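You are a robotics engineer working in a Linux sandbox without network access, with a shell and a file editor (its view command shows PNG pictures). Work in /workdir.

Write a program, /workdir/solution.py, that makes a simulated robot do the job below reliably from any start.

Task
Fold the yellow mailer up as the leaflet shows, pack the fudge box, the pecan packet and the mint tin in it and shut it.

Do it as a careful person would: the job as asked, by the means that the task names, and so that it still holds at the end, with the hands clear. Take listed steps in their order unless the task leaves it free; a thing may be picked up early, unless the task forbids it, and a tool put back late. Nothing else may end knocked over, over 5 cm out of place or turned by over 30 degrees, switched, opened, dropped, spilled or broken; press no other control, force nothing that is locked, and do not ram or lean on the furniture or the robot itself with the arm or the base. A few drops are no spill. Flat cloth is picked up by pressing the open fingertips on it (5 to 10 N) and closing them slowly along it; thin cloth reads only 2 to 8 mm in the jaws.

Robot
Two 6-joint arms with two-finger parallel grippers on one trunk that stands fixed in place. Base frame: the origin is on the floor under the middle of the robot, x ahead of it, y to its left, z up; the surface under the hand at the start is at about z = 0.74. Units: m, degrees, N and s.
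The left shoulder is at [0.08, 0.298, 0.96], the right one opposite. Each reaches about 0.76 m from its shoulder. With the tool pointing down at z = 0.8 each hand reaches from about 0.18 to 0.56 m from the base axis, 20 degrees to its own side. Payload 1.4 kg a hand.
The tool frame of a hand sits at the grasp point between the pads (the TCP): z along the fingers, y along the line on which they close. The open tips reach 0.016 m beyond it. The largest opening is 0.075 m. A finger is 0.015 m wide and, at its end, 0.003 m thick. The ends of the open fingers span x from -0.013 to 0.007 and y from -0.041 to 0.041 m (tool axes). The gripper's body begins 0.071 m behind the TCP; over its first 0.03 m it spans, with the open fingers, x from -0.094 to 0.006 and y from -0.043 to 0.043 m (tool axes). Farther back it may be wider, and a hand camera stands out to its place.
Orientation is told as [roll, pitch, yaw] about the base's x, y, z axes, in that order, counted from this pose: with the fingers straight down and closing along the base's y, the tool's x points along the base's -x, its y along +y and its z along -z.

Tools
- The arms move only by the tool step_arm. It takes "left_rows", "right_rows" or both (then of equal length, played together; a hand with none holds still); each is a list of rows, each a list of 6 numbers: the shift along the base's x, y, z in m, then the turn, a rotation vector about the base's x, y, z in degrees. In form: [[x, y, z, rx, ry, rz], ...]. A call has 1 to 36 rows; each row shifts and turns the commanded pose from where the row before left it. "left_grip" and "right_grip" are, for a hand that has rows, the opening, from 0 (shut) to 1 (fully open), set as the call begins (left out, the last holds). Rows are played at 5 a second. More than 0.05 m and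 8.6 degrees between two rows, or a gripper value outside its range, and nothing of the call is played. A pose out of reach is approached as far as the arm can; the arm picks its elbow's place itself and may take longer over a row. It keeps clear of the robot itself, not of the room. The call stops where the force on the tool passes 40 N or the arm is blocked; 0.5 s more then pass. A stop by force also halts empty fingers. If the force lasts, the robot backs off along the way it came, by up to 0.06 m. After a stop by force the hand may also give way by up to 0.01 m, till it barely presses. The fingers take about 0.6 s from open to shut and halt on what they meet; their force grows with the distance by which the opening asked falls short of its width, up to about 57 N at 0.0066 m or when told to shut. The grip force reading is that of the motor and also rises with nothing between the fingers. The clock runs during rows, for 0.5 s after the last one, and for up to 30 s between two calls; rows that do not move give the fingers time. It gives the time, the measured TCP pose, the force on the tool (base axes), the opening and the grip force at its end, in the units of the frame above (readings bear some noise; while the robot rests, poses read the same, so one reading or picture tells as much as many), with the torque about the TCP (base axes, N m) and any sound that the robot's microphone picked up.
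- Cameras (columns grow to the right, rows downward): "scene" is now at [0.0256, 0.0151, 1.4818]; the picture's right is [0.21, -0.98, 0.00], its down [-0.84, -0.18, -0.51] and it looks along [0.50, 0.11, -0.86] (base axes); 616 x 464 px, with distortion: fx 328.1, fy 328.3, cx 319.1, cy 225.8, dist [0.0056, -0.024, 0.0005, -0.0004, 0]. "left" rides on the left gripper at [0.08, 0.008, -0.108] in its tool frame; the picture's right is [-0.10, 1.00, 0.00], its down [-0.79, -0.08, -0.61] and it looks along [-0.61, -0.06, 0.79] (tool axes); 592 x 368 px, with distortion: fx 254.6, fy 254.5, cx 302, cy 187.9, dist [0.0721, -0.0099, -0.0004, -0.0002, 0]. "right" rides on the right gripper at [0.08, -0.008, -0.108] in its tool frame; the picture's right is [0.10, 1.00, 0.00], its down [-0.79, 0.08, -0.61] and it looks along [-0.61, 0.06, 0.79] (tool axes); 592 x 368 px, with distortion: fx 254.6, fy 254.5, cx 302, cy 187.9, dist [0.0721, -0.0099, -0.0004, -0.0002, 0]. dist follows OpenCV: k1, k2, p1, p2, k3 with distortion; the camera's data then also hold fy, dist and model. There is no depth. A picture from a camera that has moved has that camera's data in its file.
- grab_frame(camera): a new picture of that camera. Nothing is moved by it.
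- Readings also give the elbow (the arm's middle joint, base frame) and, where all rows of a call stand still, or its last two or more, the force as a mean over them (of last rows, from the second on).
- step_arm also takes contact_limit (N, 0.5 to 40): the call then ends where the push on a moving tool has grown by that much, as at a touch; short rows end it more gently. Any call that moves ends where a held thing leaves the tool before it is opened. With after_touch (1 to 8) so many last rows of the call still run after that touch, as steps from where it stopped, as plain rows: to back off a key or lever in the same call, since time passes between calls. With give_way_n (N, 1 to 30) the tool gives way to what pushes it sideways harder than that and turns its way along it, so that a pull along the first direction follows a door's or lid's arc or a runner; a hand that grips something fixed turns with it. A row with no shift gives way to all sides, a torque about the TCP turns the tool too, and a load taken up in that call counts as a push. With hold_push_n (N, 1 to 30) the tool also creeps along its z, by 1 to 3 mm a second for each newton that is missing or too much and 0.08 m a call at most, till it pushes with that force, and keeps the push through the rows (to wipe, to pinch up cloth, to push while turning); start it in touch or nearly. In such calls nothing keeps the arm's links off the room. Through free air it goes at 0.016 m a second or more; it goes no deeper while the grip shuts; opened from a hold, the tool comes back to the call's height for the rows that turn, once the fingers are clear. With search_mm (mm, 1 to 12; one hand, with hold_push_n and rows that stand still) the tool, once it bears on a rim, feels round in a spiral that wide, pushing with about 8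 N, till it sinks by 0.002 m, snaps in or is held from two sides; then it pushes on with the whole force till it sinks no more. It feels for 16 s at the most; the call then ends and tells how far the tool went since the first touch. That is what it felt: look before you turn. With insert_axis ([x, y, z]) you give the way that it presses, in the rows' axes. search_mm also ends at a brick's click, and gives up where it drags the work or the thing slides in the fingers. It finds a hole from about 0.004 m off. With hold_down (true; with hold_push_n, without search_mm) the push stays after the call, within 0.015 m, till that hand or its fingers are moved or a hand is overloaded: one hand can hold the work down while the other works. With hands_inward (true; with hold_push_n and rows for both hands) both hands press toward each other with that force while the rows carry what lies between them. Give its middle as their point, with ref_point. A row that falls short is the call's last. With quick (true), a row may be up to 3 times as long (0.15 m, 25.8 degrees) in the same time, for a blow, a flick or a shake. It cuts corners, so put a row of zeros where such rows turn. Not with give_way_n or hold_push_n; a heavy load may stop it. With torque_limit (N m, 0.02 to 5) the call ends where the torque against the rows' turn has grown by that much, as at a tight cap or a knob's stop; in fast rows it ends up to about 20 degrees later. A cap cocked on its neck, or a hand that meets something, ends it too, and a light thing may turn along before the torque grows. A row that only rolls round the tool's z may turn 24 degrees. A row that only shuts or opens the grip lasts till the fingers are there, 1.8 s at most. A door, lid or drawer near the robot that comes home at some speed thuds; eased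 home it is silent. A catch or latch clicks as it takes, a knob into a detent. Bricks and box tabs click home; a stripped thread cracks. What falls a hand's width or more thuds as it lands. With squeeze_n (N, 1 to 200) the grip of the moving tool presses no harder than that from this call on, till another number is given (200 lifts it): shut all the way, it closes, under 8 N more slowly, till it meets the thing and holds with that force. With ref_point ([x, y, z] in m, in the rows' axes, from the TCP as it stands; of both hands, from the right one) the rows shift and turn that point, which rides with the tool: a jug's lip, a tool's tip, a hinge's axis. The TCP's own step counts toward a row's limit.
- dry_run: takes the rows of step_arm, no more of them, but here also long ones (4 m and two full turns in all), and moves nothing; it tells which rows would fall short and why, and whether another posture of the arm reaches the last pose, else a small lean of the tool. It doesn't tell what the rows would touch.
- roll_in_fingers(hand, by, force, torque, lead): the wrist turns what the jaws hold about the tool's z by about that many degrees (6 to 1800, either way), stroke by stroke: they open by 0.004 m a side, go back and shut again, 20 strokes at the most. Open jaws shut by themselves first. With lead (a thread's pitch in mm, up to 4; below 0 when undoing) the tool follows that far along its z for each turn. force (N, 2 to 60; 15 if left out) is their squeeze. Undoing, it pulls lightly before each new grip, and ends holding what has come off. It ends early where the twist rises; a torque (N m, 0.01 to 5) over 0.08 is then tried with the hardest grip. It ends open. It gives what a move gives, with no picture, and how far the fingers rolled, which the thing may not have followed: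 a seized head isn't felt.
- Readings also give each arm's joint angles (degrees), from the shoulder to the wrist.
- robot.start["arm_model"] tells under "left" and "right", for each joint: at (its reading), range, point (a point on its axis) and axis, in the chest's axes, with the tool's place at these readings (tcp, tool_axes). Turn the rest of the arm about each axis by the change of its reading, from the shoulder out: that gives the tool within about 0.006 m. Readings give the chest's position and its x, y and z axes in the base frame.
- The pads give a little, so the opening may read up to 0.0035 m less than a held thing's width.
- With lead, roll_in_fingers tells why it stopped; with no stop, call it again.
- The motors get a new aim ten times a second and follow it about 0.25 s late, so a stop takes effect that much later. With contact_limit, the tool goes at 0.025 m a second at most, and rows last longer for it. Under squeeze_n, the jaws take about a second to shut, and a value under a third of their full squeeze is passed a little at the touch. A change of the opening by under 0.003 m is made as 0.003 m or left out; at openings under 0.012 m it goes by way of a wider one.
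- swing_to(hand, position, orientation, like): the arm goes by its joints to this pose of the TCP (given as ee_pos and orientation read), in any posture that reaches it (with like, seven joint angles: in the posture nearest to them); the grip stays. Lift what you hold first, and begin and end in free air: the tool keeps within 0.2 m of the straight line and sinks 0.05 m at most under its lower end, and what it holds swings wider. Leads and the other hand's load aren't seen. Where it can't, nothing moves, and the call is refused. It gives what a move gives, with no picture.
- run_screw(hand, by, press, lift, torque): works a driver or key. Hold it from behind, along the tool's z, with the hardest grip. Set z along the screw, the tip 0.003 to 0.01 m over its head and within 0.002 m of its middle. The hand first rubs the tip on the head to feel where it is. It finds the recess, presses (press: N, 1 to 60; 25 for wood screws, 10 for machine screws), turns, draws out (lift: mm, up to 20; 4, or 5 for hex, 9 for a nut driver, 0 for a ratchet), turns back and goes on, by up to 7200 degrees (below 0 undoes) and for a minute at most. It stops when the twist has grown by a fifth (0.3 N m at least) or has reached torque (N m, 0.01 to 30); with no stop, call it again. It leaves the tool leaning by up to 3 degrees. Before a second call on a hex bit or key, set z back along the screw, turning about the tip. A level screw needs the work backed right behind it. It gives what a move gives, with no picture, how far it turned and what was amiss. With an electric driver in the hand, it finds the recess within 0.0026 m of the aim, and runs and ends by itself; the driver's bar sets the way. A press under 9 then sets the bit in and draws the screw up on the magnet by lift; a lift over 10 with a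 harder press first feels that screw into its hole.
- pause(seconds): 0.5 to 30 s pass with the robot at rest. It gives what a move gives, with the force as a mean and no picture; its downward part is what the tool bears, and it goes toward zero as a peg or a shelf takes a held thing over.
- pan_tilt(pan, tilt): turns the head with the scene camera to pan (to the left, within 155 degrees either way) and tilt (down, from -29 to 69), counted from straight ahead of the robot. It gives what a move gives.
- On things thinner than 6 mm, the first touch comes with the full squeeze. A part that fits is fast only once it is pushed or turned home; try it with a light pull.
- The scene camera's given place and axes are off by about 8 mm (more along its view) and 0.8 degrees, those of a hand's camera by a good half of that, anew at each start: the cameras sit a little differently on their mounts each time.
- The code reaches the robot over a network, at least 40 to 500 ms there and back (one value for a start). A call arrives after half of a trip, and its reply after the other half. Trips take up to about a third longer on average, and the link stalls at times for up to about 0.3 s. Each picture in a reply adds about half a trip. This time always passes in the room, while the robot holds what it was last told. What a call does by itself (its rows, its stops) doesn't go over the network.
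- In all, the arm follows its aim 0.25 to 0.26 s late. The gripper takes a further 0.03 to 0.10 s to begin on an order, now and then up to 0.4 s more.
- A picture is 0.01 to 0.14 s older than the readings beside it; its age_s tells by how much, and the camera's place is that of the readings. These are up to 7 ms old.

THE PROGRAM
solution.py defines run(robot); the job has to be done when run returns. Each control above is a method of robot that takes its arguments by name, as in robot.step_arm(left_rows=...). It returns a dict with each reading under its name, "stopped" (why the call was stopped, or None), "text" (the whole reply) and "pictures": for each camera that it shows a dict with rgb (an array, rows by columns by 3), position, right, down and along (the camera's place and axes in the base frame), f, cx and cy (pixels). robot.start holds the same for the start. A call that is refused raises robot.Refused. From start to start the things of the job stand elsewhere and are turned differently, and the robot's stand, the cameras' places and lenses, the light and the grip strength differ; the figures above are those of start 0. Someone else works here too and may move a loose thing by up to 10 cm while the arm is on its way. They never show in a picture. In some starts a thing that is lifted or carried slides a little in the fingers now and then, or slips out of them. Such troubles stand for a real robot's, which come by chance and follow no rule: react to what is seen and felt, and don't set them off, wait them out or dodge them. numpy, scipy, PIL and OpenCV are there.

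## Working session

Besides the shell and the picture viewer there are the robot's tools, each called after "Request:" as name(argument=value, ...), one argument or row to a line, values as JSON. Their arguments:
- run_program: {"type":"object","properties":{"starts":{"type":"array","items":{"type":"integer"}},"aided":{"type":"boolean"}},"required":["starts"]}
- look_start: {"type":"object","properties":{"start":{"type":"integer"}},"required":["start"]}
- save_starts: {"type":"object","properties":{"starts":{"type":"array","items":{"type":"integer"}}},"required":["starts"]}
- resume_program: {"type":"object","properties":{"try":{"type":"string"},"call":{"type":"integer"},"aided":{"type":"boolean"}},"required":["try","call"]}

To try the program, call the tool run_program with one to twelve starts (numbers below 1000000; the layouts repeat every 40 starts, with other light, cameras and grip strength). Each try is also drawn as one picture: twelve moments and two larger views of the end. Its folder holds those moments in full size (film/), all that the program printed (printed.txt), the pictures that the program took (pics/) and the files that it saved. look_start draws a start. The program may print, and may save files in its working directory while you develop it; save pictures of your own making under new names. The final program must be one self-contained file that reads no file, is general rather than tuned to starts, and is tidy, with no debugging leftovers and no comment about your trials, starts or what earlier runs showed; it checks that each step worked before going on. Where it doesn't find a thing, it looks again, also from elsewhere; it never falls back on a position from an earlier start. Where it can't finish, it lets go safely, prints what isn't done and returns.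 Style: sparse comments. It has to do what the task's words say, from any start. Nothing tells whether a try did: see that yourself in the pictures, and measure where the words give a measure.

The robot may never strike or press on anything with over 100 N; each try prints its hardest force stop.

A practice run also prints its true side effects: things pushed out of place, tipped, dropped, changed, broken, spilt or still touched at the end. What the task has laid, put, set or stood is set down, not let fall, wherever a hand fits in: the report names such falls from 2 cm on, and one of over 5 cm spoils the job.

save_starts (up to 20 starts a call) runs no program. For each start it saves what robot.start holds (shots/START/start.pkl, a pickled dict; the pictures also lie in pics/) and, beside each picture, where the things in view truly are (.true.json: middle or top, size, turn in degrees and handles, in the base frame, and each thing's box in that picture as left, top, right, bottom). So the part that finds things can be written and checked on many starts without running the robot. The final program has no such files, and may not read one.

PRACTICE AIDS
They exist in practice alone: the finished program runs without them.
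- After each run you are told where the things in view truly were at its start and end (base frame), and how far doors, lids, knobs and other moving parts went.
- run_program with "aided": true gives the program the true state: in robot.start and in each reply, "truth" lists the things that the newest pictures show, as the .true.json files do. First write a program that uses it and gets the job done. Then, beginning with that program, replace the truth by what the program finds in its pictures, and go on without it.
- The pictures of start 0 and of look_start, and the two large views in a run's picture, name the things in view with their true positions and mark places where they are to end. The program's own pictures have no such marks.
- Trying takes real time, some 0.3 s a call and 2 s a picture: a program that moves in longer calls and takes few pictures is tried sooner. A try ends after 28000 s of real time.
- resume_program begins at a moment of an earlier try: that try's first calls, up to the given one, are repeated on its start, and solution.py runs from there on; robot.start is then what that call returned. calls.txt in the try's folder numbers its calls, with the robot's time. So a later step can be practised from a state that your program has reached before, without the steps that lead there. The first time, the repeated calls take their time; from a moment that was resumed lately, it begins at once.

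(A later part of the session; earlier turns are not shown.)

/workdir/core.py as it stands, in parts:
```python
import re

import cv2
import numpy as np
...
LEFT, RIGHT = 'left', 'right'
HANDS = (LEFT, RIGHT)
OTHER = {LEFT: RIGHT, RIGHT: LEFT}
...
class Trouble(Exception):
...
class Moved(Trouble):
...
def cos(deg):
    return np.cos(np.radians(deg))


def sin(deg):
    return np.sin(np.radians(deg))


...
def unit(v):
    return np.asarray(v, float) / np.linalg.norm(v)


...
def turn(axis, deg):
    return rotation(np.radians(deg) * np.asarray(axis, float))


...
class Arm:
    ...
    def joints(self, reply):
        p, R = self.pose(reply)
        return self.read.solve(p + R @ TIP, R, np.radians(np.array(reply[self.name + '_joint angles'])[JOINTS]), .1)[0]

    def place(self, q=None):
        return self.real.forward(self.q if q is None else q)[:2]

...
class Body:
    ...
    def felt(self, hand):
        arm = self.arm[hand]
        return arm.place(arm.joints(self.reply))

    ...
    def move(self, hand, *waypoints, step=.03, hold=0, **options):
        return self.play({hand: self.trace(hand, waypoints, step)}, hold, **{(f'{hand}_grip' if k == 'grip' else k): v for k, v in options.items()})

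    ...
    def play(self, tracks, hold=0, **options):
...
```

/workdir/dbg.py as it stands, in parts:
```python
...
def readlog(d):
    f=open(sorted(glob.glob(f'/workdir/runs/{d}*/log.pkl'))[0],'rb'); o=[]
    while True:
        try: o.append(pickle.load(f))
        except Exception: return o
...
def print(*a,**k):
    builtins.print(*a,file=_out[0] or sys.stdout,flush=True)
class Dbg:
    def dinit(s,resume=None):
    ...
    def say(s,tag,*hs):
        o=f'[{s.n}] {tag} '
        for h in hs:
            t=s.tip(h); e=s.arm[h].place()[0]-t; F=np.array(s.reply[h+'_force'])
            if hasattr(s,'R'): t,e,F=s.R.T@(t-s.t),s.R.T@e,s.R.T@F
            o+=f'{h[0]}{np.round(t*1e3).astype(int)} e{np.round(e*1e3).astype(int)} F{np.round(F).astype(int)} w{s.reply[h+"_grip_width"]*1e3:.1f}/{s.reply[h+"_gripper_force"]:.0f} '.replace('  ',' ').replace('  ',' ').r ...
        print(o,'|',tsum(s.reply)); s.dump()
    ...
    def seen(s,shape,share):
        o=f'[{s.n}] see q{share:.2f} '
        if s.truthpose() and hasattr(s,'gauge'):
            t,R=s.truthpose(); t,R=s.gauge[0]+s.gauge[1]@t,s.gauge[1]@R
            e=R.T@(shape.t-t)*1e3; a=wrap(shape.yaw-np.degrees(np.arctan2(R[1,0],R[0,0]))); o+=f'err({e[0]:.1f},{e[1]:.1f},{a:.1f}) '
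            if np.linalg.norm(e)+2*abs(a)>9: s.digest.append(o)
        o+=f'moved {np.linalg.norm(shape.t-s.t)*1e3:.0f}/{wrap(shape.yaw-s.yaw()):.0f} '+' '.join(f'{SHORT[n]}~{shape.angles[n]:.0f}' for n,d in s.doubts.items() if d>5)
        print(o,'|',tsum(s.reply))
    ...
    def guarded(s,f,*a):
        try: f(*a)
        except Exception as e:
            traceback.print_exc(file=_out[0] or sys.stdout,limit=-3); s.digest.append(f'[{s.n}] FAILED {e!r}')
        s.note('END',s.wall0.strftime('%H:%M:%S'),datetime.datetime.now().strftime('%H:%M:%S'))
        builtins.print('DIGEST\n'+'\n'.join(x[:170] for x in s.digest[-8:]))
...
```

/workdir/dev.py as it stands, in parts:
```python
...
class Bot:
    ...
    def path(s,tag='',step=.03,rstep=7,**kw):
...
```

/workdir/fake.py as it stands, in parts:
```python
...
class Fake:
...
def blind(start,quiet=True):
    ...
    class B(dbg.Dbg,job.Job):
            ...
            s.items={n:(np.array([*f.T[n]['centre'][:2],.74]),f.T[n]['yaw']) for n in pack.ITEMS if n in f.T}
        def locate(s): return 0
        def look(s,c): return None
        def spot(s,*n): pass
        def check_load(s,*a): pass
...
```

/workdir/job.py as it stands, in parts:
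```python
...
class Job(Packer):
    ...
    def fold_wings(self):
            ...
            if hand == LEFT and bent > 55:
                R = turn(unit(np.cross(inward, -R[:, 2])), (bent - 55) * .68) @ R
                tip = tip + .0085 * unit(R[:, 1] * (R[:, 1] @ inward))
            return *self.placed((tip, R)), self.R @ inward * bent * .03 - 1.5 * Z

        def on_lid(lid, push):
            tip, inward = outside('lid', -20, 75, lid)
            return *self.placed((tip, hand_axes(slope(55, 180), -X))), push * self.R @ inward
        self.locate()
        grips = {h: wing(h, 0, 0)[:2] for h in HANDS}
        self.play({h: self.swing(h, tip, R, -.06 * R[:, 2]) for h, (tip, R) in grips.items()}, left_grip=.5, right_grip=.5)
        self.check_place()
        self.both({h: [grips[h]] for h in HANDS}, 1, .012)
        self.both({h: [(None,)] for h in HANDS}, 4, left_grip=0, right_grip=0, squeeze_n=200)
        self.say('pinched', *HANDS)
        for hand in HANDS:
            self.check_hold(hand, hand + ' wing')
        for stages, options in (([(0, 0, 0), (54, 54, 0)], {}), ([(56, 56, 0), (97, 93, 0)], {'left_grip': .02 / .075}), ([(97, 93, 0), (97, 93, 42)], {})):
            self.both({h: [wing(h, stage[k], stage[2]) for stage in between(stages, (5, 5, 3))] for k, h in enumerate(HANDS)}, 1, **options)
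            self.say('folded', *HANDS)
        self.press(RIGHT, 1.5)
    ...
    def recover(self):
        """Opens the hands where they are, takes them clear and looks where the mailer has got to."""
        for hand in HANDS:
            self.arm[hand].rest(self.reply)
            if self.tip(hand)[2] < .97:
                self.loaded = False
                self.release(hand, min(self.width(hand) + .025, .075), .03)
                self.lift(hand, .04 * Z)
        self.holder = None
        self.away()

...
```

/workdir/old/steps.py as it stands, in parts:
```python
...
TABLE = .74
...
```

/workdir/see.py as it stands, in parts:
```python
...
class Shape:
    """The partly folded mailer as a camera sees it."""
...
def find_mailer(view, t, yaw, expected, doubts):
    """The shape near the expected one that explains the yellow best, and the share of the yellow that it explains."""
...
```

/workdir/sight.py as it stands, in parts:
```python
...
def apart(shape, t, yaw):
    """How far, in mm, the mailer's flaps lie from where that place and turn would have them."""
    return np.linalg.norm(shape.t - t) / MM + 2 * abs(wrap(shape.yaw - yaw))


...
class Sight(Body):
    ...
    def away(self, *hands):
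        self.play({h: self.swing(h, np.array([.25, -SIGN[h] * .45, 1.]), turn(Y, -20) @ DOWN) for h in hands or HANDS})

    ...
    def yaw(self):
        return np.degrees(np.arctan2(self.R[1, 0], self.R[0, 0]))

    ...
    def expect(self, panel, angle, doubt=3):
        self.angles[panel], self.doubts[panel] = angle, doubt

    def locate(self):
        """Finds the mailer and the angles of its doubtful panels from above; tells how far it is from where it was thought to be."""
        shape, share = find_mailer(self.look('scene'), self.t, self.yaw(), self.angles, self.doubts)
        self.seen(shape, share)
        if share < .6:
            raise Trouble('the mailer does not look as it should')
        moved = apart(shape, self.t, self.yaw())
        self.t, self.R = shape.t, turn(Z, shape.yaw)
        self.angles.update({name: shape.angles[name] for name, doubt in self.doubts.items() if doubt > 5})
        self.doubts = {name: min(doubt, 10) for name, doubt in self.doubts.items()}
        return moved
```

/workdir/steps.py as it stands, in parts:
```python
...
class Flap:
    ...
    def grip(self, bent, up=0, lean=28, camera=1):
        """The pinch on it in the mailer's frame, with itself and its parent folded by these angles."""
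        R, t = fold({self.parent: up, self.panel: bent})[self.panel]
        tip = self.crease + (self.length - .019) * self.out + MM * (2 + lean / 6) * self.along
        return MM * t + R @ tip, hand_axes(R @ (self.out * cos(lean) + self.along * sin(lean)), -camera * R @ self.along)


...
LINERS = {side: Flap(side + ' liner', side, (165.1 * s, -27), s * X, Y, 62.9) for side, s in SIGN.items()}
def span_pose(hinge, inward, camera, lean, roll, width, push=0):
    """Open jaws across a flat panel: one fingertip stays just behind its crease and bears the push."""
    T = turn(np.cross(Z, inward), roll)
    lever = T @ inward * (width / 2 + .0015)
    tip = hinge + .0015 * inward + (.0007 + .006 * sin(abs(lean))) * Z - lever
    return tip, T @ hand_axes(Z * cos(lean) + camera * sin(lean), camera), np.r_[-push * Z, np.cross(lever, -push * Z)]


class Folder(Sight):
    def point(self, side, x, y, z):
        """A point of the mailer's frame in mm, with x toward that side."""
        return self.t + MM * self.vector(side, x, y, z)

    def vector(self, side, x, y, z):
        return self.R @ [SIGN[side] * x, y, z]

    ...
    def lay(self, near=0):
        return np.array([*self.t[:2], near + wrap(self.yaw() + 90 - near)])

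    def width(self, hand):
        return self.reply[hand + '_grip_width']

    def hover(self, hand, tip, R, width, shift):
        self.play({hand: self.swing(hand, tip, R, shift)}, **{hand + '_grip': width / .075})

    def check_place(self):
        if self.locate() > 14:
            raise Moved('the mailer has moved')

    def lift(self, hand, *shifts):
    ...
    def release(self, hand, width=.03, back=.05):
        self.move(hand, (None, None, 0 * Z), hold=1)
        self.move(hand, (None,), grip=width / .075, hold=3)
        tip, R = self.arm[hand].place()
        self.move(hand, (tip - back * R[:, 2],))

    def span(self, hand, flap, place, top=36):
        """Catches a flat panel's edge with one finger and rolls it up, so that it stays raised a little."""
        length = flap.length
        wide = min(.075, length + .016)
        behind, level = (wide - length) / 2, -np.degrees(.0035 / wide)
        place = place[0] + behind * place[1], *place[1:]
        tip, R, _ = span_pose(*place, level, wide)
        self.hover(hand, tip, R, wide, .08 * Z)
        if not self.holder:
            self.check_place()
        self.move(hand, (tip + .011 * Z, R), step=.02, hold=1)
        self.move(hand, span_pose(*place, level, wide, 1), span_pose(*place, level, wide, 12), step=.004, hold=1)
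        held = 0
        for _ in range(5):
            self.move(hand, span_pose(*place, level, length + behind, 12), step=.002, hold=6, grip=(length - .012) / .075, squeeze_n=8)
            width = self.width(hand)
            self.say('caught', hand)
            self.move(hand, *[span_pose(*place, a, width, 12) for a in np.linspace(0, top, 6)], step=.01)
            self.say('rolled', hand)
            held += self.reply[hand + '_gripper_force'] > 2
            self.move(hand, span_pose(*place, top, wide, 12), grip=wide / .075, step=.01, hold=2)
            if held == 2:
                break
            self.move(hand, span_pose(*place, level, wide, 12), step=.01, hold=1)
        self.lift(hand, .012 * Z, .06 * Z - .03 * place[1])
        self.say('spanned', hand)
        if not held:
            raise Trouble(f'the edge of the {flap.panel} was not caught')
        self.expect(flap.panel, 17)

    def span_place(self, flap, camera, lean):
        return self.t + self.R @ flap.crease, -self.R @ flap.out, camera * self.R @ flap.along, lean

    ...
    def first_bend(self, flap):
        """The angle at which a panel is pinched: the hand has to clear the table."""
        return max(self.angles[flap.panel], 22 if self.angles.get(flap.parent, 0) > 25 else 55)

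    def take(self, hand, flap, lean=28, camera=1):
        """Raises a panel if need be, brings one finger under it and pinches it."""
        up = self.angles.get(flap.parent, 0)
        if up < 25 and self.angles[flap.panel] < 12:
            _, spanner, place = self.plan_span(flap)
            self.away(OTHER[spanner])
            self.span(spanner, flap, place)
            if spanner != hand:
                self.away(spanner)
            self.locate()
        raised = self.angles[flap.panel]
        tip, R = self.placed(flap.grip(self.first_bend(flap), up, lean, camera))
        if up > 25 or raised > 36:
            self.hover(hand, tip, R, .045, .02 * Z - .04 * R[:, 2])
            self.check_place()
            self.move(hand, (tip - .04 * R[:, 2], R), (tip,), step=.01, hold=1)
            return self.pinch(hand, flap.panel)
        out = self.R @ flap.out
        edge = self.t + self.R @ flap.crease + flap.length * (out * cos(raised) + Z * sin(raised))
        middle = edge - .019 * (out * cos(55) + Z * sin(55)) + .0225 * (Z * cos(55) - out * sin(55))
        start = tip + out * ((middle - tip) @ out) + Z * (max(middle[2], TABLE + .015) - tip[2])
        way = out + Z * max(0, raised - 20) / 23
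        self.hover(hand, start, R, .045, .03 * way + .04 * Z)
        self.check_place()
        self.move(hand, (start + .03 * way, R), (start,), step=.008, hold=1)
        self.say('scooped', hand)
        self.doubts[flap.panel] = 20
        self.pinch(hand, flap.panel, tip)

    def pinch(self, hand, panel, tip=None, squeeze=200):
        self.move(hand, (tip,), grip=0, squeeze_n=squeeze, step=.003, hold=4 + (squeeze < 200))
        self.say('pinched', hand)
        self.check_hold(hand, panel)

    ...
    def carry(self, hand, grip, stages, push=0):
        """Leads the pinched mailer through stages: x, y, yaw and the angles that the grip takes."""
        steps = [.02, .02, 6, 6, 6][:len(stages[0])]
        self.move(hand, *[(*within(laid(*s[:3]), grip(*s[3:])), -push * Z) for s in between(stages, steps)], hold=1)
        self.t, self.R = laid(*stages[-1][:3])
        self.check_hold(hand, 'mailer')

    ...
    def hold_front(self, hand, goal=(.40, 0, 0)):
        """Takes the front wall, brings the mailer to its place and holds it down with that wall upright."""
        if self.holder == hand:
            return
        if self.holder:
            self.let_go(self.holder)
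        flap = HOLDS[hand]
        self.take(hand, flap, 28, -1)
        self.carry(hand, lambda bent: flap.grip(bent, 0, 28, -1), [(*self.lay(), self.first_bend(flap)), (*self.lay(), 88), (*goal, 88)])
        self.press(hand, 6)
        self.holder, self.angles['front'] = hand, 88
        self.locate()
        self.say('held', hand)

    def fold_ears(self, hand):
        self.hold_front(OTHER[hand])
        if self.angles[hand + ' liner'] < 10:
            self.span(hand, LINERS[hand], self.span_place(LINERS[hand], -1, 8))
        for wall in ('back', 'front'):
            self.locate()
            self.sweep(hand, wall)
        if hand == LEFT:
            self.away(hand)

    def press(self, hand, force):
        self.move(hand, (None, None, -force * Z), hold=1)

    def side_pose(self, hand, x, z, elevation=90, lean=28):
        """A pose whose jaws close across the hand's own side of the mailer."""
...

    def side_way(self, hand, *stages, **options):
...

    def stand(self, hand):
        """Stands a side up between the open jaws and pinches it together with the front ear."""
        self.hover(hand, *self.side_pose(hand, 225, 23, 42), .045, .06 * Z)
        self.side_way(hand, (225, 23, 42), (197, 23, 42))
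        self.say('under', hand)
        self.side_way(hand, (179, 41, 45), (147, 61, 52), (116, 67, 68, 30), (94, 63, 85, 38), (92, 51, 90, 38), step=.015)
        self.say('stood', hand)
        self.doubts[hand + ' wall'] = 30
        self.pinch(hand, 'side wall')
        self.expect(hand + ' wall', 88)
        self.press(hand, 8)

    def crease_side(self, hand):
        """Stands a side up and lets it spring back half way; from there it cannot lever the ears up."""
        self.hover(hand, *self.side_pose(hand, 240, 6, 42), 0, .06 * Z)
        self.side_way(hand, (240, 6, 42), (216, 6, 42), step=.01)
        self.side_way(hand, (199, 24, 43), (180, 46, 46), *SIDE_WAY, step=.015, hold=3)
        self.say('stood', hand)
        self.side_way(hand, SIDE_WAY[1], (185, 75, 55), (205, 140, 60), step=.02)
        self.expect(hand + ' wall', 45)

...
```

View /workdir/runs/085_start0/film.png

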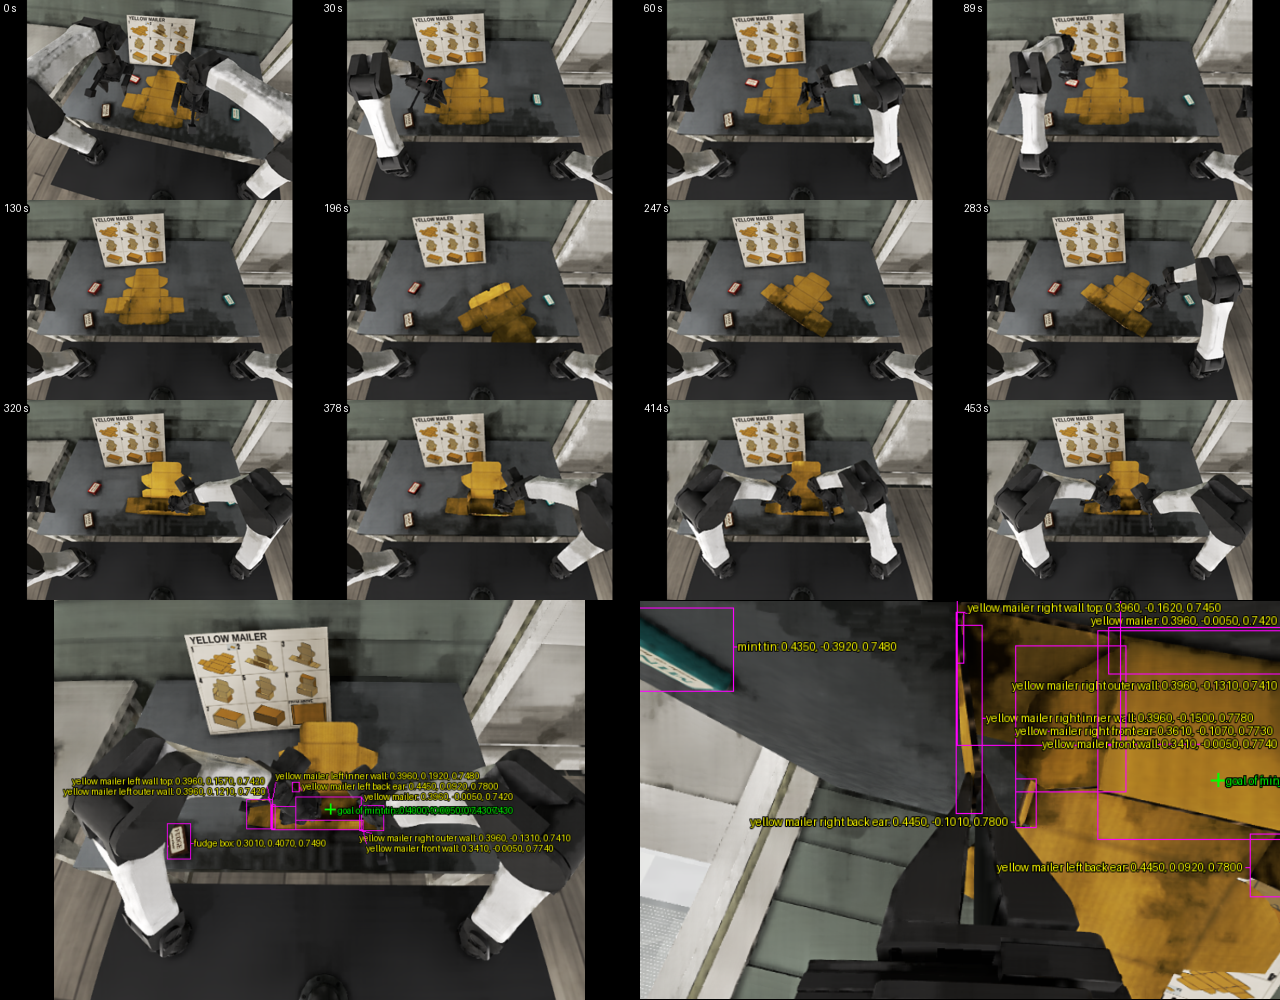

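```bash
cd /workdir && cat > solution.py <<'E'
import sys; sys.path.insert(0,'/workdir')
from dbg import *
from job import *
class B(Dbg,Job):
    def outer(s,hand,x,z,e,lean=28,w=45):
        return (x-w/2*sin(e),z+w/2*cos(e),e,lean)
    def raise_side(s,hand):
        s.hover(hand,*s.side_pose(hand,225,23,42),.045,.06*Z)
        s.side_way(hand,(225,23,42),(197,23,42))
        s.say('under',hand)
        for st in ((180,6,42),(165,6,42),(150,7,42),(147,16,42),(146,26,42),(143,42,45),(135,58,62,30),(116,61,85,38)):
            s.side_way(hand,s.outer(hand,*st),step=.012); s.say(str(st),*HANDS)
    def go(s):
        s.raise_side(RIGHT)
        s.side_way(RIGHT,(92,51,90,38)); s.say('down',RIGHT)
        s.pinch(RIGHT,'side wall'); s.expect('right wall',88); s.press(RIGHT,8)
        s.release(LEFT,.04); s.holder=RIGHT; s.locate()
        s.raise_side(LEFT)
        s.side_way(LEFT,(76,62,82,34),hold=2); s.say('up',*HANDS)
        s.side_way(LEFT,(100,75,75),(150,110,62),(205,140,60),step=.02); s.say('off',*HANDS)
        s.expect('left wall',45); s.locate()
def run(robot):
    b=B(robot); b.dinit(('085_start0',213)); b.guarded(b.go)
E
cat > last.sh <<'E'
#!/bin/bash
# last.sh [run-prefix] : the debug log, tidied
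d=$(ls -d /workdir/runs/${1}* | tail -1)
sed -e 's/M\[[^]]*\] //' $d/dbg.txt | cut -c1-${W:-230}
E
chmod +x last.sh
```

```text
(no output)
```

Request:
resume_program(
  try="085_start0",
  call=213,
  aided=true,
)

```text
start 0: the program ran to its end; ended at 452 s after 4 calls; force stops 2, the hardest at 40 N; side effects: care box front is still touched; care box right inner is still touched; picture: runs/086_start0/film.png
truly, at the start (base frame, m): yellow mailer middle [0.4, 0.108, 0.741], turned -89.0 degrees; fudge box middle [0.301, 0.407, 0.749], turned -158.0 degrees; yellow mailer inside top [0.404, 0.108, 0.743], turned -89.0 degrees; pecan packet middle [0.553, 0.327, 0.748], turned -106.0 degrees; mint tin middle [0.438, -0.321, 0.748], turned 178.0 degrees; yellow mailer right front ear middle [0.317, -0.007, 0.741], turned to -0.0 degrees (shut 90.0, open 0.0); yellow mailer left front ear middle [0.313, 0.22, 0.741], turned to -0.0 degrees (shut 90.0, open 0.0); yellow mailer right outer wall middle [0.402, -0.018, 0.741], turned to -0.0 degrees (shut 90.0, open 0.0); yellow mailer front wall middle [0.314, 0.106, 0.741], turned to 0.0 degrees (shut 90.0, open 0.0); yellow mailer right wall top middle [0.403, -0.054, 0.741], turned to 0.0 degrees (shut 90.0, open 0.0); yellow mailer left wall top middle [0.398, 0.27, 0.741], turned to 0.0 degrees (shut 90.0, open 0.0); yellow mailer right inner wall middle [0.403, -0.089, 0.741], turned to 0.0 degrees (shut 90.0, open 0.0); yellow mailer left inner wall middle [0.397, 0.305, 0.741], turned to 0.0 degrees (shut 90.0, open 0.0); yellow mailer left outer wall middle [0.398, 0.234, 0.741], turned to -0.0 degrees (shut 90.0, open 0.0); yellow mailer left back ear middle [0.483, 0.223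, 0.741], turned to 0.0 degrees (shut 90.0, open 0.0); yellow mailer right back ear middle [0.487, -0.004, 0.741], turned to 0.0 degrees (shut 90.0, open 0.0)
truly, at the end (base frame, m): yellow mailer middle [0.393, -0.01, 0.742], turned -91.0 degrees; fudge box middle [0.301, 0.407, 0.749], turned -158.0 degrees; yellow mailer inside top [0.397, -0.01, 0.743], turned -91.0 degrees; pecan packet middle [0.511, 0.427, 0.748], turned -20.0 degrees; yellow mailer right wall top middle [0.39, -0.171, 0.75], turned to 4.2 degrees (shut 90.0, open 0.0); yellow mailer left front ear middle [0.363, 0.086, 0.773], turned to 77.4 degrees (shut 90.0, open 0.0); yellow mailer right inner wall middle [0.389, -0.201, 0.769], turned to 24.3 degrees (shut 90.0, open 0.0); yellow mailer right outer wall middle [0.39, -0.136, 0.745], turned to 6.5 degrees (shut 90.0, open 0.0); yellow mailer right front ear middle [0.359, -0.105, 0.773], turned to 75.9 degrees (shut 90.0, open 0.0); yellow mailer front wall middle [0.338, -0.009, 0.774], turned to 88.3 degrees (shut 90.0, open 0.0); yellow mailer left outer wall middle [0.395, 0.116, 0.742], turned to 0.6 degrees (shut 90.0, open 0.0); yellow mailer right back ear middle [0.441, -0.107, 0.78], turned to 74.5 degrees (shut 90.0, open 0.0); yellow mailer left back ear middle [0.445, 0.086, 0.78], turned to 74.2 degrees (shut 90.0, open 0.0); yellow mailer left wall top middle [0.396, 0.152, 0.742], turned to -0.8 degrees (shut 90.0, open 0.0); yellow mailer left inner wall middle [0.396, 0.187, 0.749], turned to 12.0 degrees (shut 90.0, open 0.0); yellow mailer back wall middle [0.464, -0.011, 0.77], turned to 59.1 degrees (shut 90.0, open 0.0)
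truly, parts that move: yellow mailer right front ear turns from 90 (shut) to 0 (open) degrees: -0 at the start, -6.8 to 147.9 on the way, 75.9 at the end; yellow mailer left front ear turns from 90 (shut) to 0 (open) degrees: -0 at the start, -5.7 to 151.3 on the way, 77.4 at the end; yellow mailer right outer wall turns from 90 (shut) to 0 (open) degrees: -0 at the start, -0.4 to 6.5 on the way, 6.5 at the end; yellow mailer front wall turns from 90 (shut) to 0 (open) degrees: 0 at the start, 0 to 140.6 on the way, 88.3 at the end; yellow mailer right wall top turns from 90 (shut) to 0 (open) degrees: 0 at the start, -3.4 to 7.6 on the way, 4.2 at the end; yellow mailer left wall top turns from 90 (shut) to 0 (open) degrees: 0 at the start, -3.5 to 1.3 on the way, -0.8 at the end; yellow mailer right inner wall turns from 90 (shut) to 0 (open) degrees: 0 at the start, 0 to 43.7 on the way, 24.3 at the end; yellow mailer left inner wall turns from 90 (shut) to 0 (open) degrees: 0 at the start, 0 to 40.4 on the way, 12 at the end
DIGEST
[217] FAILED Trouble('stopped in row 2 (right hand): the force on the tool passed its limit at 40 N (the readings are from after the stop); the commanded pose is now the 
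[217] 452s END 00:59:21 00:59:34 | M[0.393, -0.01, 0.742] y-91 t0 F=88 B=59 lfe=77 rfe=76 lbe=74 rbe=74 li=12 ro=6 rt=4 ri=24
```

```bash
cd /workdir && ./last.sh
```

```text
[215] under r[195 -20 21] e[2 7 2] F[1 0 1] w44.5/0  | y-91 t0 F=88 B=59 lfe=77 rfe=76 lbe=74 rbe=74 li=12 ri=16 
[216] (180, 6, 42) l[-65 -55 45] e[1 -2 3] F[0 -1 7] w2.3/58 r[167 -17 21] e[-2 4 2] F[4 -2 7] w44.5/0  | y-91 t0 F=88 B=59 lfe=77 rfe=76 lbe=74 rbe=74 li=12 ro=4 rt=3 ri=22 
Traceback (most recent call last):
  File "/workdir/steps.py", line 354, in side_way
    self.move(hand, *[self.side_pose(hand, *stage) for stage in stages], **{'step': .012, **options})
    ~~~~~~~~~^^^^^^^^^^^^^^^^^^^^^^^^^^^^^^^^^^^^^^^^^^^^^^^^^^^^^^^^^^^^^^^^^^^^^^^^^^^^^^^^^^^^^^^^
  File "/workdir/core.py", line 204, in move
    return self.play({hand: self.trace(hand, waypoints, step)}, hold, **{(f'{hand}_grip' if k == 'grip' else k): v for k, v in options.items()})
           ~~~~~~~~~^^^^^^^^^^^^^^^^^^^^^^^^^^^^^^^^^^^^^^^^^^^^^^^^^^^^^^^^^^^^^^^^^^^^^^^^^^^^^^^^^^^^^^^^^^^^^^^^^^^^^^^^^^^^^^^^^^^^^^^^^^^^
  File "/workdir/core.py", line 256, in play
    raise Trouble(self.reply['stopped'] or 'a move fell short')
core.Trouble: stopped in row 2 (right hand): the force on the tool passed its limit at 40 N (the readings are from after the stop); the commanded pose is now the measured one
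[217] 452s END 00:59:21 00:59:34
```

View /workdir/runs/086_start0/film.png

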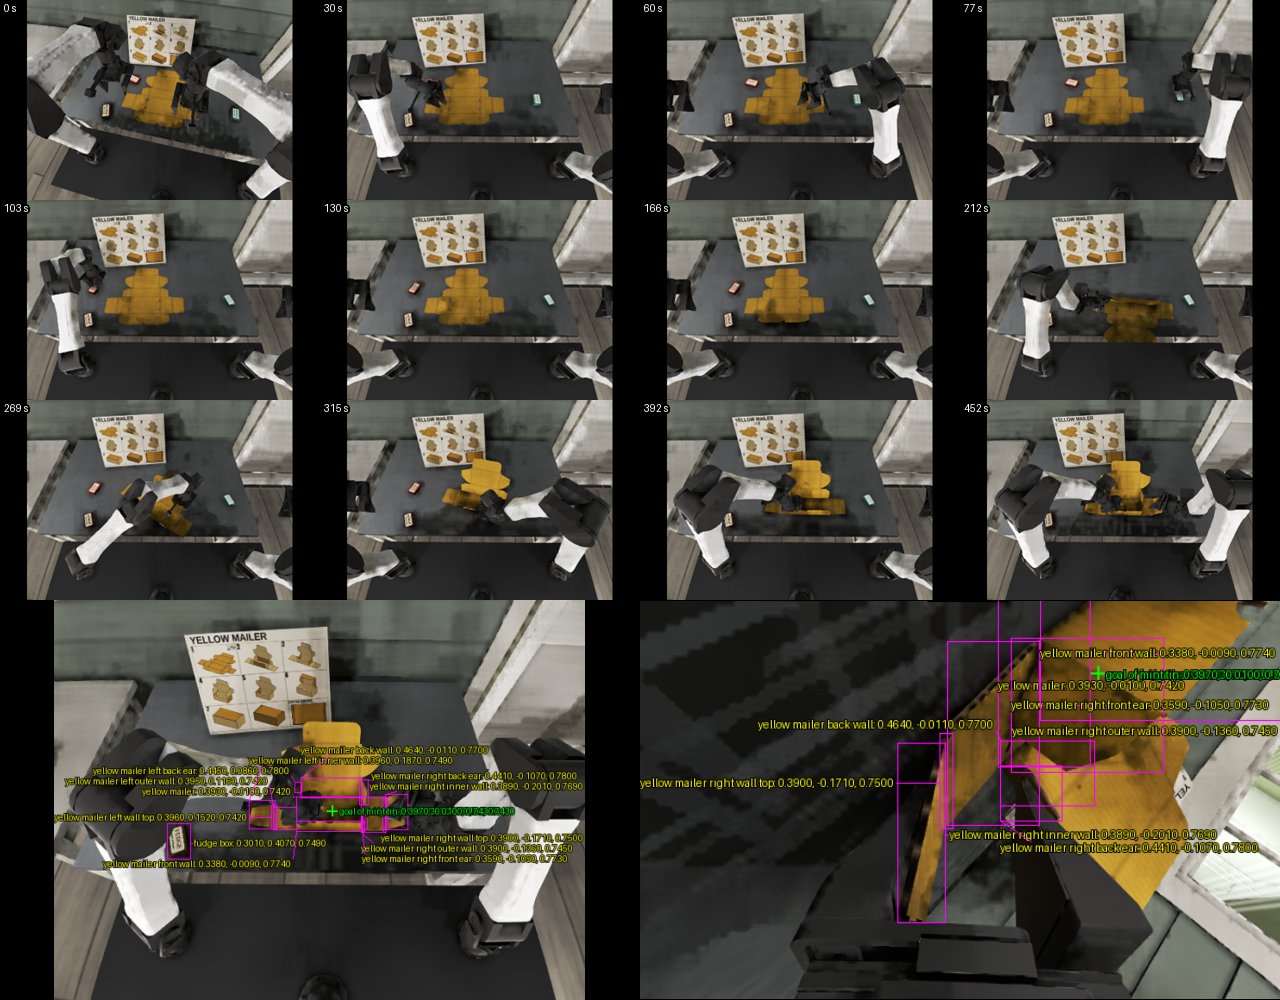

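```bash
cd /workdir && cat runs/086_start0/calls.txt | tail -5 | cut -c1-600; python3 - <<'E'
from dbg import *
L=readlog('086_start0')
for e in L[-3:]:
    print(e['n'],e['name'],e['d']['reply']['text'][:1500] if e['name']!='state' else '')
E
```

```text
213 443.8 s grab_frame
214 446.8 s step_arm
215 449.1 s step_arm
216 450.3 s step_arm
217 451.6 s step_arm
216 state 
217 step_arm time: 451.6
left_ee_pos: [0.3403, 0.0629, 0.7966]
left_orientation: [2.0, -28.0, -93.5]
left_force: [-1.0, 1.3, 2.7]
left_ft_torque: [0.03, -0.03, 0.07]
left_grip_width: 0.0023
left_gripper_force: 56.9
left_joint angles: [35.6, 24.2, 0.0, 120.8, 17.4, 67.8, -54.0]
left_elbow: [0.1639, 0.225, 1.2009]
right_ee_pos: [0.3696, -0.1697, 0.7592]
right_orientation: [49.8, -15.6, -21.6]
right_force: [-0.1, -0.6, -1.4]
right_ft_torque: [0.01, -0.03, 0.01]
right_grip_width: 0.0445
right_gripper_force: 0.4
right_joint angles: [1.5, 34.3, 0.0, 145.1, -35.8, 50.6, 29.2]
right_elbow: [0.2292, -0.2959, 1.1781]
right joints allow a turn about the tool's z of: [90.0, -150.0]
chest position: [-0.0, 0.0001, 0.9601]
chest axes: [[1.0, 0.0, 0.0001], [0.0, 1.0, 0.0], [-0.0001, 0.0, 1.0]]
head pan, tilt: [0.1, 60.1]
stops so far: 2, the hardest at 40 N
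stopped in row 2 (right hand): the force on the tool passed its limit at 40 N (the readings are from after the stop); the commanded pose is now the measured one
217 state 
```

```bash
cd /workdir && grep -v "^  <" runs/085_start0/printed.txt | sed -n '/STEP raise_wall front/,/STEP fold_ears left/p' | sed -e 's/M\[[^]]*\] //' | cut -c1-200 | head -48; echo; grep -v "^  <" runs/085_start4/printed.txt | sed -n '/STEP raise_wall front/,$p' | cut -c1-220 | head -16
```

```text
[60] 108s STEP raise_wall front
[60] 108s lead [ 0.   14.61] [   0.42   -0.06 -145.  ] right front -18 1
[63] see q0.98 err(0.2,0.2,-0.1) moved 0/-0  | y-89 t0 
[66] 121s TROUBLE raise_wall stopped in row 4 (left hand): the force on the tool passed its limit at 40 N (the readings are from after the stop); the commanded pose is now the measured one lead>take>s
[72] see q0.98 err(-0.0,0.3,-0.0) moved 0/0  | y-89 t0 
[72] 130s STEP raise_wall front
[72] 130s lead [ 0.   14.61] [   0.42   -0.06 -145.  ] right front -18 1
[75] see q0.98 err(0.0,0.5,-0.1) moved 0/-0  | y-89 t0 
[78] caught l[-42 -92 1] e[4 8 -2] F[-3 -5 23] w64.7/7  | y-89 t0 
[79] rolled l[-43 -81 26] e[5 6 -4] F[-1 -2 16] w63.2/4  | y-89 t0 F=41 
[82] caught l[-38 -92 1] e[0 8 -2] F[-2 -3 21] w62.0/6  | y-89 t0 F=14 
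[83] rolled l[-38 -83 25] e[0 9 -4] F[0 -2 14] w59.7/7  | y-89 t0 F=55 
[85] spanned l[-38 -122 87] e[1 3 2] F[0 1 1] w74.9/0  | y-89 t0 F=24 
[87] see q0.98 err(0.1,-0.4,0.2) moved 3/0  | y-89 t0 F=24 
[89] see q0.96 err(0.1,-0.5,0.2) moved 0/-0  | y-89 t0 F=24 
[90] scooped r[-40 -90 21] e[4 3 -4] F[2 -3 2] w44.9/0  | y-89 t0 F=24 
[91] pinched r[-44 -74 46] e[7 -6 -6] F[-1 0 0] w2.7/57  | y-90 t3 F=50 B=3 rbe=1 
[93] let go r[-42 -64 57] e[5 6 -9] F[0 0 1] w2.7/57  | y123 t5 F=82 B=3 lbe=2 rbe=1 lo=2 
[98] see q0.98 err(0.4,-0.7,-0.1) moved 15/-4 F~48 | y120 t0 lbe=1 lw=1 
[100] see q0.98 err(0.2,-0.8,-0.1) moved 0/-0 F~48 | y120 t0 F=47 rbe=1 rw=1 
[102] pinched l[115 -67 36] e[2 -2 -1] F[1 0 0] w2.0/57  | y120 t0 F=46 rfe=21 rbe=1 rw=1 
[103] top l[115 -17 27] e[4 -11 -2] F[2 2 8] w2.3/57  | y84 t1 F=141 lfe=-6 rfe=-7 rbe=1 lo=-2 ro=1 rw=1 
[104] back l[121 -56 35] e[-1 -3 1] F[1 -1 0] w2.0/57  | y110 t0 F=81 lfe=-1 rfe=-6 rbe=1 rw=1 
[104] let go l[121 -56 35] e[-1 -3 1] F[1 -1 0] w2.0/57  | y110 t0 F=81 lfe=-1 rfe=-6 rbe=1 rw=1 
[109] see q0.98 err(0.8,-0.5,0.0) moved 14/6  | y110 t0 F=73 rfe=-2 rbe=1 lw=1 
[109] 223s STEP raise_wall back
[109] 223s lead [0.   4.29] [  0.39   0.06 -35.  ] left front 18 -1
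[111] see q0.98 err(0.7,-0.6,0.0) moved 0/0  | y110 t0 F=73 lfe=-1 rfe=-2 lbe=1 rbe=1 
[113] pinched l[43 -65 44] e[0 -3 2] F[1 1 4] w2.3/57  | y110 t0 F=71 lfe=-1 rfe=-2 lbe=1 rbe=1 
[114] let go l[44 -56 46] e[-1 -2 2] F[0 -2 2] w2.3/58  | y-126 t0 F=83 lfe=-1 rfe=-2 lbe=1 rbe=1 
[119] see q0.97 err(-0.6,-1.8,-0.0) moved 2/0  | y-126 t0 F=73 lfe=-1 
[122] see q0.93 err(0.6,-7.2,1.9) moved 5/2  | y-126 t0 F=73 rfe=-2 lbe=1 rbe=1 rw=1 
[125] caught l[118 81 7] e[-6 3 -8] F[2 1 14] w52.6/11  | y-126 t0 F=73 rfe=-2 lbe=1 rbe=1 rw=1 
[126] rolled l[110 81 22] e[-6 3 -4] F[1 -1 14] w45.2/13  | y-126 t0 F=73 rfe=-2 lbe=1 rbe=41 rw=1 
[129] caught l[120 89 8] e[-8 -5 -8] F[2 1 14] w46.4/5  | y-126 t0 F=72 rfe=-2 lbe=1 rw=1 
[130] rolled l[111 89 22] e[-9 -5 -6] F[2 1 14] w45.2/10  | y-126 t0 F=72 rfe=-2 lbe=1 rbe=40 rw=1 
[132] spanned l[152 86 88] e[-3 1 1] F[1 0 0] w64.0/0  | y-126 t0 F=72 rfe=-2 lbe=1 rbe=14 rw=1 
[134] see q0.97 err(-1.0,-1.6,-0.2) moved 6/-2  | y-126 t0 F=72 lfe=-1 
[136] see q0.97 err(-1.1,-1.9,-0.2) moved 0/-0  | y-126 t0 F=72 rfe=-2 lbe=1 rbe=14 rw=1 
[137] scooped r[108 89 18] e[-1 0 -3] F[1 0 1] w44.5/0  | y-126 t0 F=72 rfe=-2 lbe=1 rbe=15 rw=1 
[138] pinched r[97 89 35] e[10 0 -9] F[-1 1 -1] w2.0/57  | y-128 t0 F=72 rfe=-2 lbe=1 rbe=51 rw=1 
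[140] top r[112 14 27] e[6 14 -3] F[3 -2 10] w2.3/57  | y-82 t3 F=70 B=140 rfe=-2 lbe=-5 rbe=-6 ro=2 rt=1 rw=1 
[141] back r[121 70 38] e[-1 -7 -3] F[-1 -2 0] w2.0/58  | y-103 t0 F=70 B=76 rfe=-2 lbe=-1 rbe=-12 rt=1 rw=1 
[141] let go r[121 70 38] e[-1 -7 -3] F[-1 -2 0] w2.0/58  | y-103 t0 F=70 B=76 rfe=-2 lbe=-1 rbe=-12 rt=1 rw=1 
[146] see q0.96 err(0.0,-2.5,-0.0) moved 34/-12 rbe~-1 B~67 | y-103 t0 F=70 lfe=-1 rt=1 
[146] 309s STEP fold_ears left

[60] 129s STEP raise_wall front
[60] 129s lead [0.  0.5] [   0.42   -0.06 -145.  ] left front 18 -1
[63] see q0.99 err(1.5,3.3,-1.1) moved 4/-1  | M[0.398, 0.005, 0.741] y-167 t0 
[66] caught r[40 -89 5] e[-2 3 -5] F[-2 -2 14] w63.0/10  | M[0.397, 0.008, 0.742] y-168 t0 
[67] rolled r[38 -79 21] e[0 3 0] F[-2 -3 8] w52.0/0  | M[0.398, 0.007, 0.742] y-168 t0 F=6 
[70] caught r[29 -91 6] e[10 5 -6] F[-3 -1 14] w61.5/7  | M[0.397, 0.008, 0.742] y-168 t0 F=6 
[71] rolled r[27 -80 25] e[11 4 -5] F[-2 -3 8] w58.2/8  | M[0.397, 0.007, 0.741] y-167 t0 F=44 
[74] caught r[30 -89 6] e[9 3 -6] F[-2 -1 13] w59.7/11  | M[0.397, 0.008, 0.742] y-167 t0 F=19 
[75] rolled r[27 -78 24] e[11 3 -4] F[-3 -2 10] w56.3/10  | M[0.397, 0.008, 0.741] y-167 t0 F=59 
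[77] spanned r[26 -120 92] e[4 5 -4] F[0 0 0] w75.0/0  | M[0.397, 0.008, 0.742] y-167 t0 F=27 
[79] see q0.98 err(0.4,0.3,0.2) moved 6/1  | M[0.397, 0.008, 0.742] y-167 t0 
[81] see q0.98 err(0.4,0.3,0.2) moved 0/-0  | M[0.397, 0.008, 0.742] y-167 t0 F=27 
[82] 186s TROUBLE raise_wall stopped in row 9 (left hand): the force on the tool passed its limit at 48 N (the readings are from after the stop); the commanded pose is now the measured one lead>take>move>play
Traceback (most recent call last):
  File "/workdir/steps.py", line 164, in take
    self.move(hand, (start + .03 * way, R), (start,), step=.008, hold=1)
```

```bash
cd /workdir && python3 - <<'E'
from dbg import *
for run,ns in (('085_start0',(64,65,66)),('085_start4',None)):
    L=[e for e in readlog(run) if e['name']=='step_arm']
    if ns is None:
        k=[e['n'] for e in L if e['d']['reply']['stopped']][0]; ns=(k-2,k)
    for e in L:
        if e['n'] in ns:
            r=e['d']['reply']; a=e['args']; arm=e['d']['arm']['left']
            tip,R=arm.place(arm.joints(r))
            print(run,e['n'],{k:v for k,v in a.items() if 'rows' not in k},'tip',tip,'F',r['left_force'],'T',r['left_ft_torque'],r['left_joint angles'],r['left_grip_width'],r['stopped'])
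            print('   back',-R[:,2],'cam',R[:,0],'campos',tip+R@[.083,0,-.128])
            if r['stopped']: print(np.round(np.array(a['left_rows'])*[1e3,1e3,1e3,1,1,1],1))
E
```

```text
085_start0 64 {} tip [0.3152 0.1536 0.7482] F [0.3, 0.3, 1.4] T [0.0, 0.01, 0.01] [31.0, 21.7, 0.0, 134.3, 14.2, 77.6, -58.9] 0.0749 None
   back [-0.043   0.2647  0.9634] cam [-0.0229  0.9637 -0.2658] campos [0.3078 0.2675 0.8495]
085_start0 65 {} tip [0.3142 0.1534 0.7442] F [1.5, 0.7, 23.7] T [0.07, 0.63, -0.15] [31.0, 22.5, 0.0, 134.4, 13.5, 77.3, -58.9] 0.0749 None
   back [-0.0365  0.2665  0.9632] cam [-0.0246  0.9633 -0.2674] campos [0.3075 0.2674 0.8453]
085_start0 66 {'left_grip': 0.7066666666666668, 'squeeze_n': 8} tip [0.3179 0.1527 0.7457] F [-0.8, 0.8, 5.5] T [0.0, -0.26, 0.05] [30.9, 22.8, 0.0, 133.4, 14.2, 77.7, -59.0] 0.0667 stopped in row 4 (left hand): the force on the tool passed its limit at 40 N (the readings are from after the stop); the commanded pose is now the measured one
   back [-0.0399  0.2613  0.9644] cam [-0.0246  0.9646 -0.2624] campos [0.3108 0.2663 0.8474]
[[10.3 -4.3  3.1 -0.6 -0.8 -0.2]
 [ 0.3  1.5  0.4  0.2  0.5  0.2]
 [ 0.   0.   0.   0.   0.   0. ]
 [ 0.   0.   0.   0.   0.   0. ]
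 [ 0.   0.   0.   0.   0.   0. ]
 [ 0.   0.   0.   0.   0.   0. ]
 [ 0.   0.   0.   0.   0.   0. ]
 [ 0.   0.   0.   0.   0.   0. ]]
085_start4 80 {'left_grip': 0.6} tip [0.3202 0.1205 0.7854] F [-0.7, -1.2, 0.4] T [0.02, 0.0, 0.02] [22.3, 10.4, 0.0, 151.9, -16.7, 75.1, 46.0] 0.045 None
   back [-0.3894  0.4394  0.8095] cam [-0.8982 -0.376  -0.228 ] campos [0.1958 0.1455 0.8701]
085_start4 82 {} tip [0.3257 0.1171 0.7559] F [0.6, -1.0, 0.7] T [0.02, 0.0, 0.02] [23.5, 19.2, 0.0, 151.9, -25.6, 77.3, 49.6] 0.045 stopped in row 9 (left hand): the force on the tool passed its limit at 48 N (the readings are from after the stop); the commanded pose is now the measured one
   back [-0.4001  0.4149  0.8172] cam [-0.881  -0.4199 -0.2182] campos [0.2013 0.1354 0.8423]
[[-0.2  0.1 -7.8  0.  -0.  -0. ]
 [-0.2  0.1 -7.8  0.  -0.  -0. ]
 [-0.1  0.1 -7.8  0.  -0.  -0. ]
 [-0.1  0.1 -7.8  0.  -0.  -0. ]
 [-0.1  0.1 -7.8  0.  -0.  -0. ]
 [14.  -8.8  3.3  0.5 -1.5  0.9]
 [-0.8 -6.4 -1.5  0.3  0.7  0. ]
 [ 0.9 -7.2 -0.4  0.   0.2  0. ]
 [ 1.5 -7.5  0.  -0.  -0.   0. ]
 [ 0.   0.   0.   0.   0.   0. ]]
```

```bash
cd /workdir && python3 - <<'E'
s=open('steps.py').read()
def rep(a,b,n=1):
    global s
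    assert s.count(a)>=1,a
    s=s.replace(a,b) if n==0 else s.replace(a,b,n)
rep('''    def check_place(self):
        if self.locate() > 14:
            raise Moved('the mailer has moved')
''','''    def approach(self, tracks, **options):
        """Brings hands near the mailer, and makes sure that it still lies where it was."""
        self.play(tracks(), **options)
        if not self.holder and apart(self.glance(), self.t, self.yaw()) > 7:
            self.away(*tracks())
            if self.locate() > 4:
                raise Moved('the mailer has moved')
            self.play(tracks(), **options)

    def near(self, hand, tip, R, width, shift):
        self.approach(lambda: {hand: self.swing(hand, tip, R, shift)}, **{hand + '_grip': width / .075})

    def skim(self, hand, start, end, R):
        """Moves the fingertips along the table; where they catch on it, tries again a little higher."""
        for lift in (0, .003, .006):
            self.move(hand, (start + .012 * unit(start - end) + (.012 + lift) * Z, R), (start + lift * Z,), step=.012)
            self.say('low', hand)
            if not self.move(hand, (end + lift * Z,), step=.005, hold=1, contact_limit=15)['stopped']:
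                return
        raise Trouble('the fingers catch on something')
''')
rep('''        self.hover(hand, tip, R, wide, .08 * Z)
        if not self.holder:
            self.check_place()
''','''        self.near(hand, tip, R, wide, .08 * Z)
''')
rep('''        held = 0
        for _ in range(5):
            self.move(hand, span_pose(*place, level, length + behind, 12), step''','''        held = 0
        for _ in range(5):
            push = np.clip(27 - self.reply[hand + '_force'][2], 5, 12)
            self.move(hand, span_pose(*place, level, length + behind, push), step''')
rep('''        self.expect(flap.panel, 17)
''','''        self.expect(flap.panel, 22 if flap.panel == 'front' else 15)
''')
rep('''            self.hover(hand, tip, R, .045, .02 * Z - .04 * R[:, 2])
            self.check_place()
''','''            self.near(hand, tip, R, .045, .02 * Z - .04 * R[:, 2])
''')
rep('''Z * (max(middle[2], TABLE + .015) - tip[2])
        way = out + Z * max(0, raised - 20) / 23
        self.hover(hand, start, R, .045, .03 * way + .04 * Z)
        self.check_place()
        self.move(hand, (start + .03 * way, R), (start,), step=.008, hold=1)
''','''Z * (max(middle[2], TABLE + .0155 + .0075 * sin(abs(lean))) - tip[2])
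        way = out + Z * max(0, raised - 22) / 23
        self.near(hand, start, R, .045, .04 * way + .04 * Z)
        self.skim(hand, start + .025 * way, start, R)
''')
rep('''        """Takes the front wall, brings the mailer to its place and holds it down with that wall upright."""''',
'''        """Takes the front wall, brings the mailer to its place and holds it down; that wall leans out, so its ears are off the sides."""''')
rep('''        self.take(hand, flap, 28, -1)
        self.carry(hand, lambda bent: flap.grip(bent, 0, 28, -1), [(*self.lay(), self.first_bend(flap)), (*self.lay(), 88), (*goal, 88)])
        self.press(hand, 6)
        self.holder, self.angles['front'] = hand, 88
        self.locate()
        self.say('held', hand)
''','''        self.take(hand, flap, 22, -1)
        self.carry(hand, lambda bent: flap.grip(bent, 0, 22, -1), [(*self.lay(), self.first_bend(flap)), (*self.lay(), 78), (*goal, 78)])
        self.move(hand, (None, None, self.vector(hand, 0, 1.2, -6)), hold=1)
        self.holder, self.angles['front'] = hand, 78
        self.locate()
        self.say('held', hand)

    def right_front(self, hand):
        tip, R = self.arm[hand].place()
        crease, swing = self.point(hand, 0, -54, 0), turn(self.R[:, 0], self.angles['front'] - 89)
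        self.move(hand, (crease + swing @ (tip - crease), swing @ R, -6 * Z), step=.004, hold=1)
        self.angles['front'] = 88
''')
rep('''self.span_place(LINERS[hand], -1, 8))
''','''self.span_place(LINERS[hand], -1, 8), 42)
''')
rep('''        if hand == LEFT:
            self.away(hand)
''','''        if hand == LEFT:
            self.locate()
            self.crease_side(hand)
            self.away(hand)
''')
rep('''        self.hover(hand, *self.side_pose(hand, 225, 23, 42), .045, .06 * Z)
        self.side_way(hand, (225, 23, 42), (197, 23, 42))
''','''        tip, R = self.side_pose(hand, 222, 25, 42)
        self.hover(hand, tip, R, .045, self.vector(hand, .012, 0, .06))
        self.skim(hand, tip, self.side_pose(hand, 200, 25, 42)[0], R)
''')
rep('''        self.doubts[hand + ' wall'] = 30
        self.pinch''','''        self.doubts[hand + ' wall'] = 30
        self.right_front(OTHER[hand])
        self.say('front', *HANDS)
        self.pinch''')
rep('''        self.hover(hand, *self.side_pose(hand, 240, 6, 42), 0, .06 * Z)
        self.side_way(hand, (240, 6, 42), (216, 6, 42), step=.01)
''','''        tip, R = self.side_pose(hand, 237, 7, 42)
        self.hover(hand, tip, R, 0, self.vector(hand, .012, 0, .06))
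        self.skim(hand, tip, self.side_pose(hand, 217, 7, 42)[0], R)
        self.say('under', hand)
''')
rep('''        self.locate()
        self.crease_side(LEFT)
        self.locate()
        self.right_back''','''        self.locate()
        self.right_back''')
open('steps.py','w').write(s)
s=open('sight.py').read()
rep('''    def locate(self):
        """Finds the mailer and the angles of its doubtful panels from above; tells how far it is from where it was thought to be."""
        shape, share = find_mailer(self.look('scene'), self.t, self.yaw(), self.angles, self.doubts)
        self.seen(shape, share)
        if share < .6:
            raise Trouble('the mailer does not look as it should')
''','''    def glance(self):
        shape, share = find_mailer(self.look('scene'), self.t, self.yaw(), self.angles, self.doubts)
        self.seen(shape, share)
        if share < .6:
            raise Trouble('the mailer does not look as it should')
        return shape

    def locate(self):
        """Finds the mailer and the angles of its doubtful panels from above; tells how far it is from where it was thought to be."""
        shape = self.glance()
''')
open('sight.py','w').write(s)
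s=open('job.py').read()
rep('''        self.play({h: self.swing(h, tip, R, -.06 * R[:, 2]) for h, (tip, R) in grips.items()}, left_grip=.5, right_grip=.5)
        self.check_place()
''','''        self.approach(lambda: {h: self.swing(h, tip, R, -.06 * R[:, 2]) for h, (tip, R) in grips.items()}, left_grip=.5, right_grip=.5)
''')
rep('''                self.release(hand, min(self.width(hand) + .025, .075), .03)
                self.lift(hand, .04 * Z)
''','''                self.move(hand, (None,), grip=min(self.width(hand) + .025, .075) / .075, squeeze_n=200, hold=3)
                for shift in (-.03 * self.felt(hand)[1][:, 2], .06 * Z):
                    with suppress(Trouble):
                        self.lift(hand, shift)
''')
open('job.py','w').write(s)
s=open('core.py').read()
rep("import re\n","import re\nfrom contextlib import suppress\n")
open('core.py','w').write(s)
s=open('fake.py').read()
rep("        def locate(s): return 0\n","        def locate(s): return 0\n        def glance(s): return sight.Shape.__new__(type('S',(sight.Shape,),dict(t=s.t,yaw=s.yaw())))\n")
open('fake.py','w').write(s)
E
cat > full.py <<'E'
import sys; sys.path.insert(0,'/workdir')
from dbg import *
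from job import *
class B(Dbg,Job): pass
def run(robot):
    b=B(robot); b.dinit(); b.guarded(b.work)
E
cp full.py solution.py; python3 fake.py 0 4 7
```

```text
0 655s 310 park mint [ 0.44 -0.38]; park peca [0.52 0.42]; lead; lead; lead; lead; park fudg [0.32 0.4 ]
4 595s 282 park mint [ 0.33 -0.38]; park peca [0.39 0.38]; lead; lead
7 611s 293 park fudg [0.38 0.38]; park mint [ 0.48 -0.42]; park peca [0.54 0.36]; lead; lead
```

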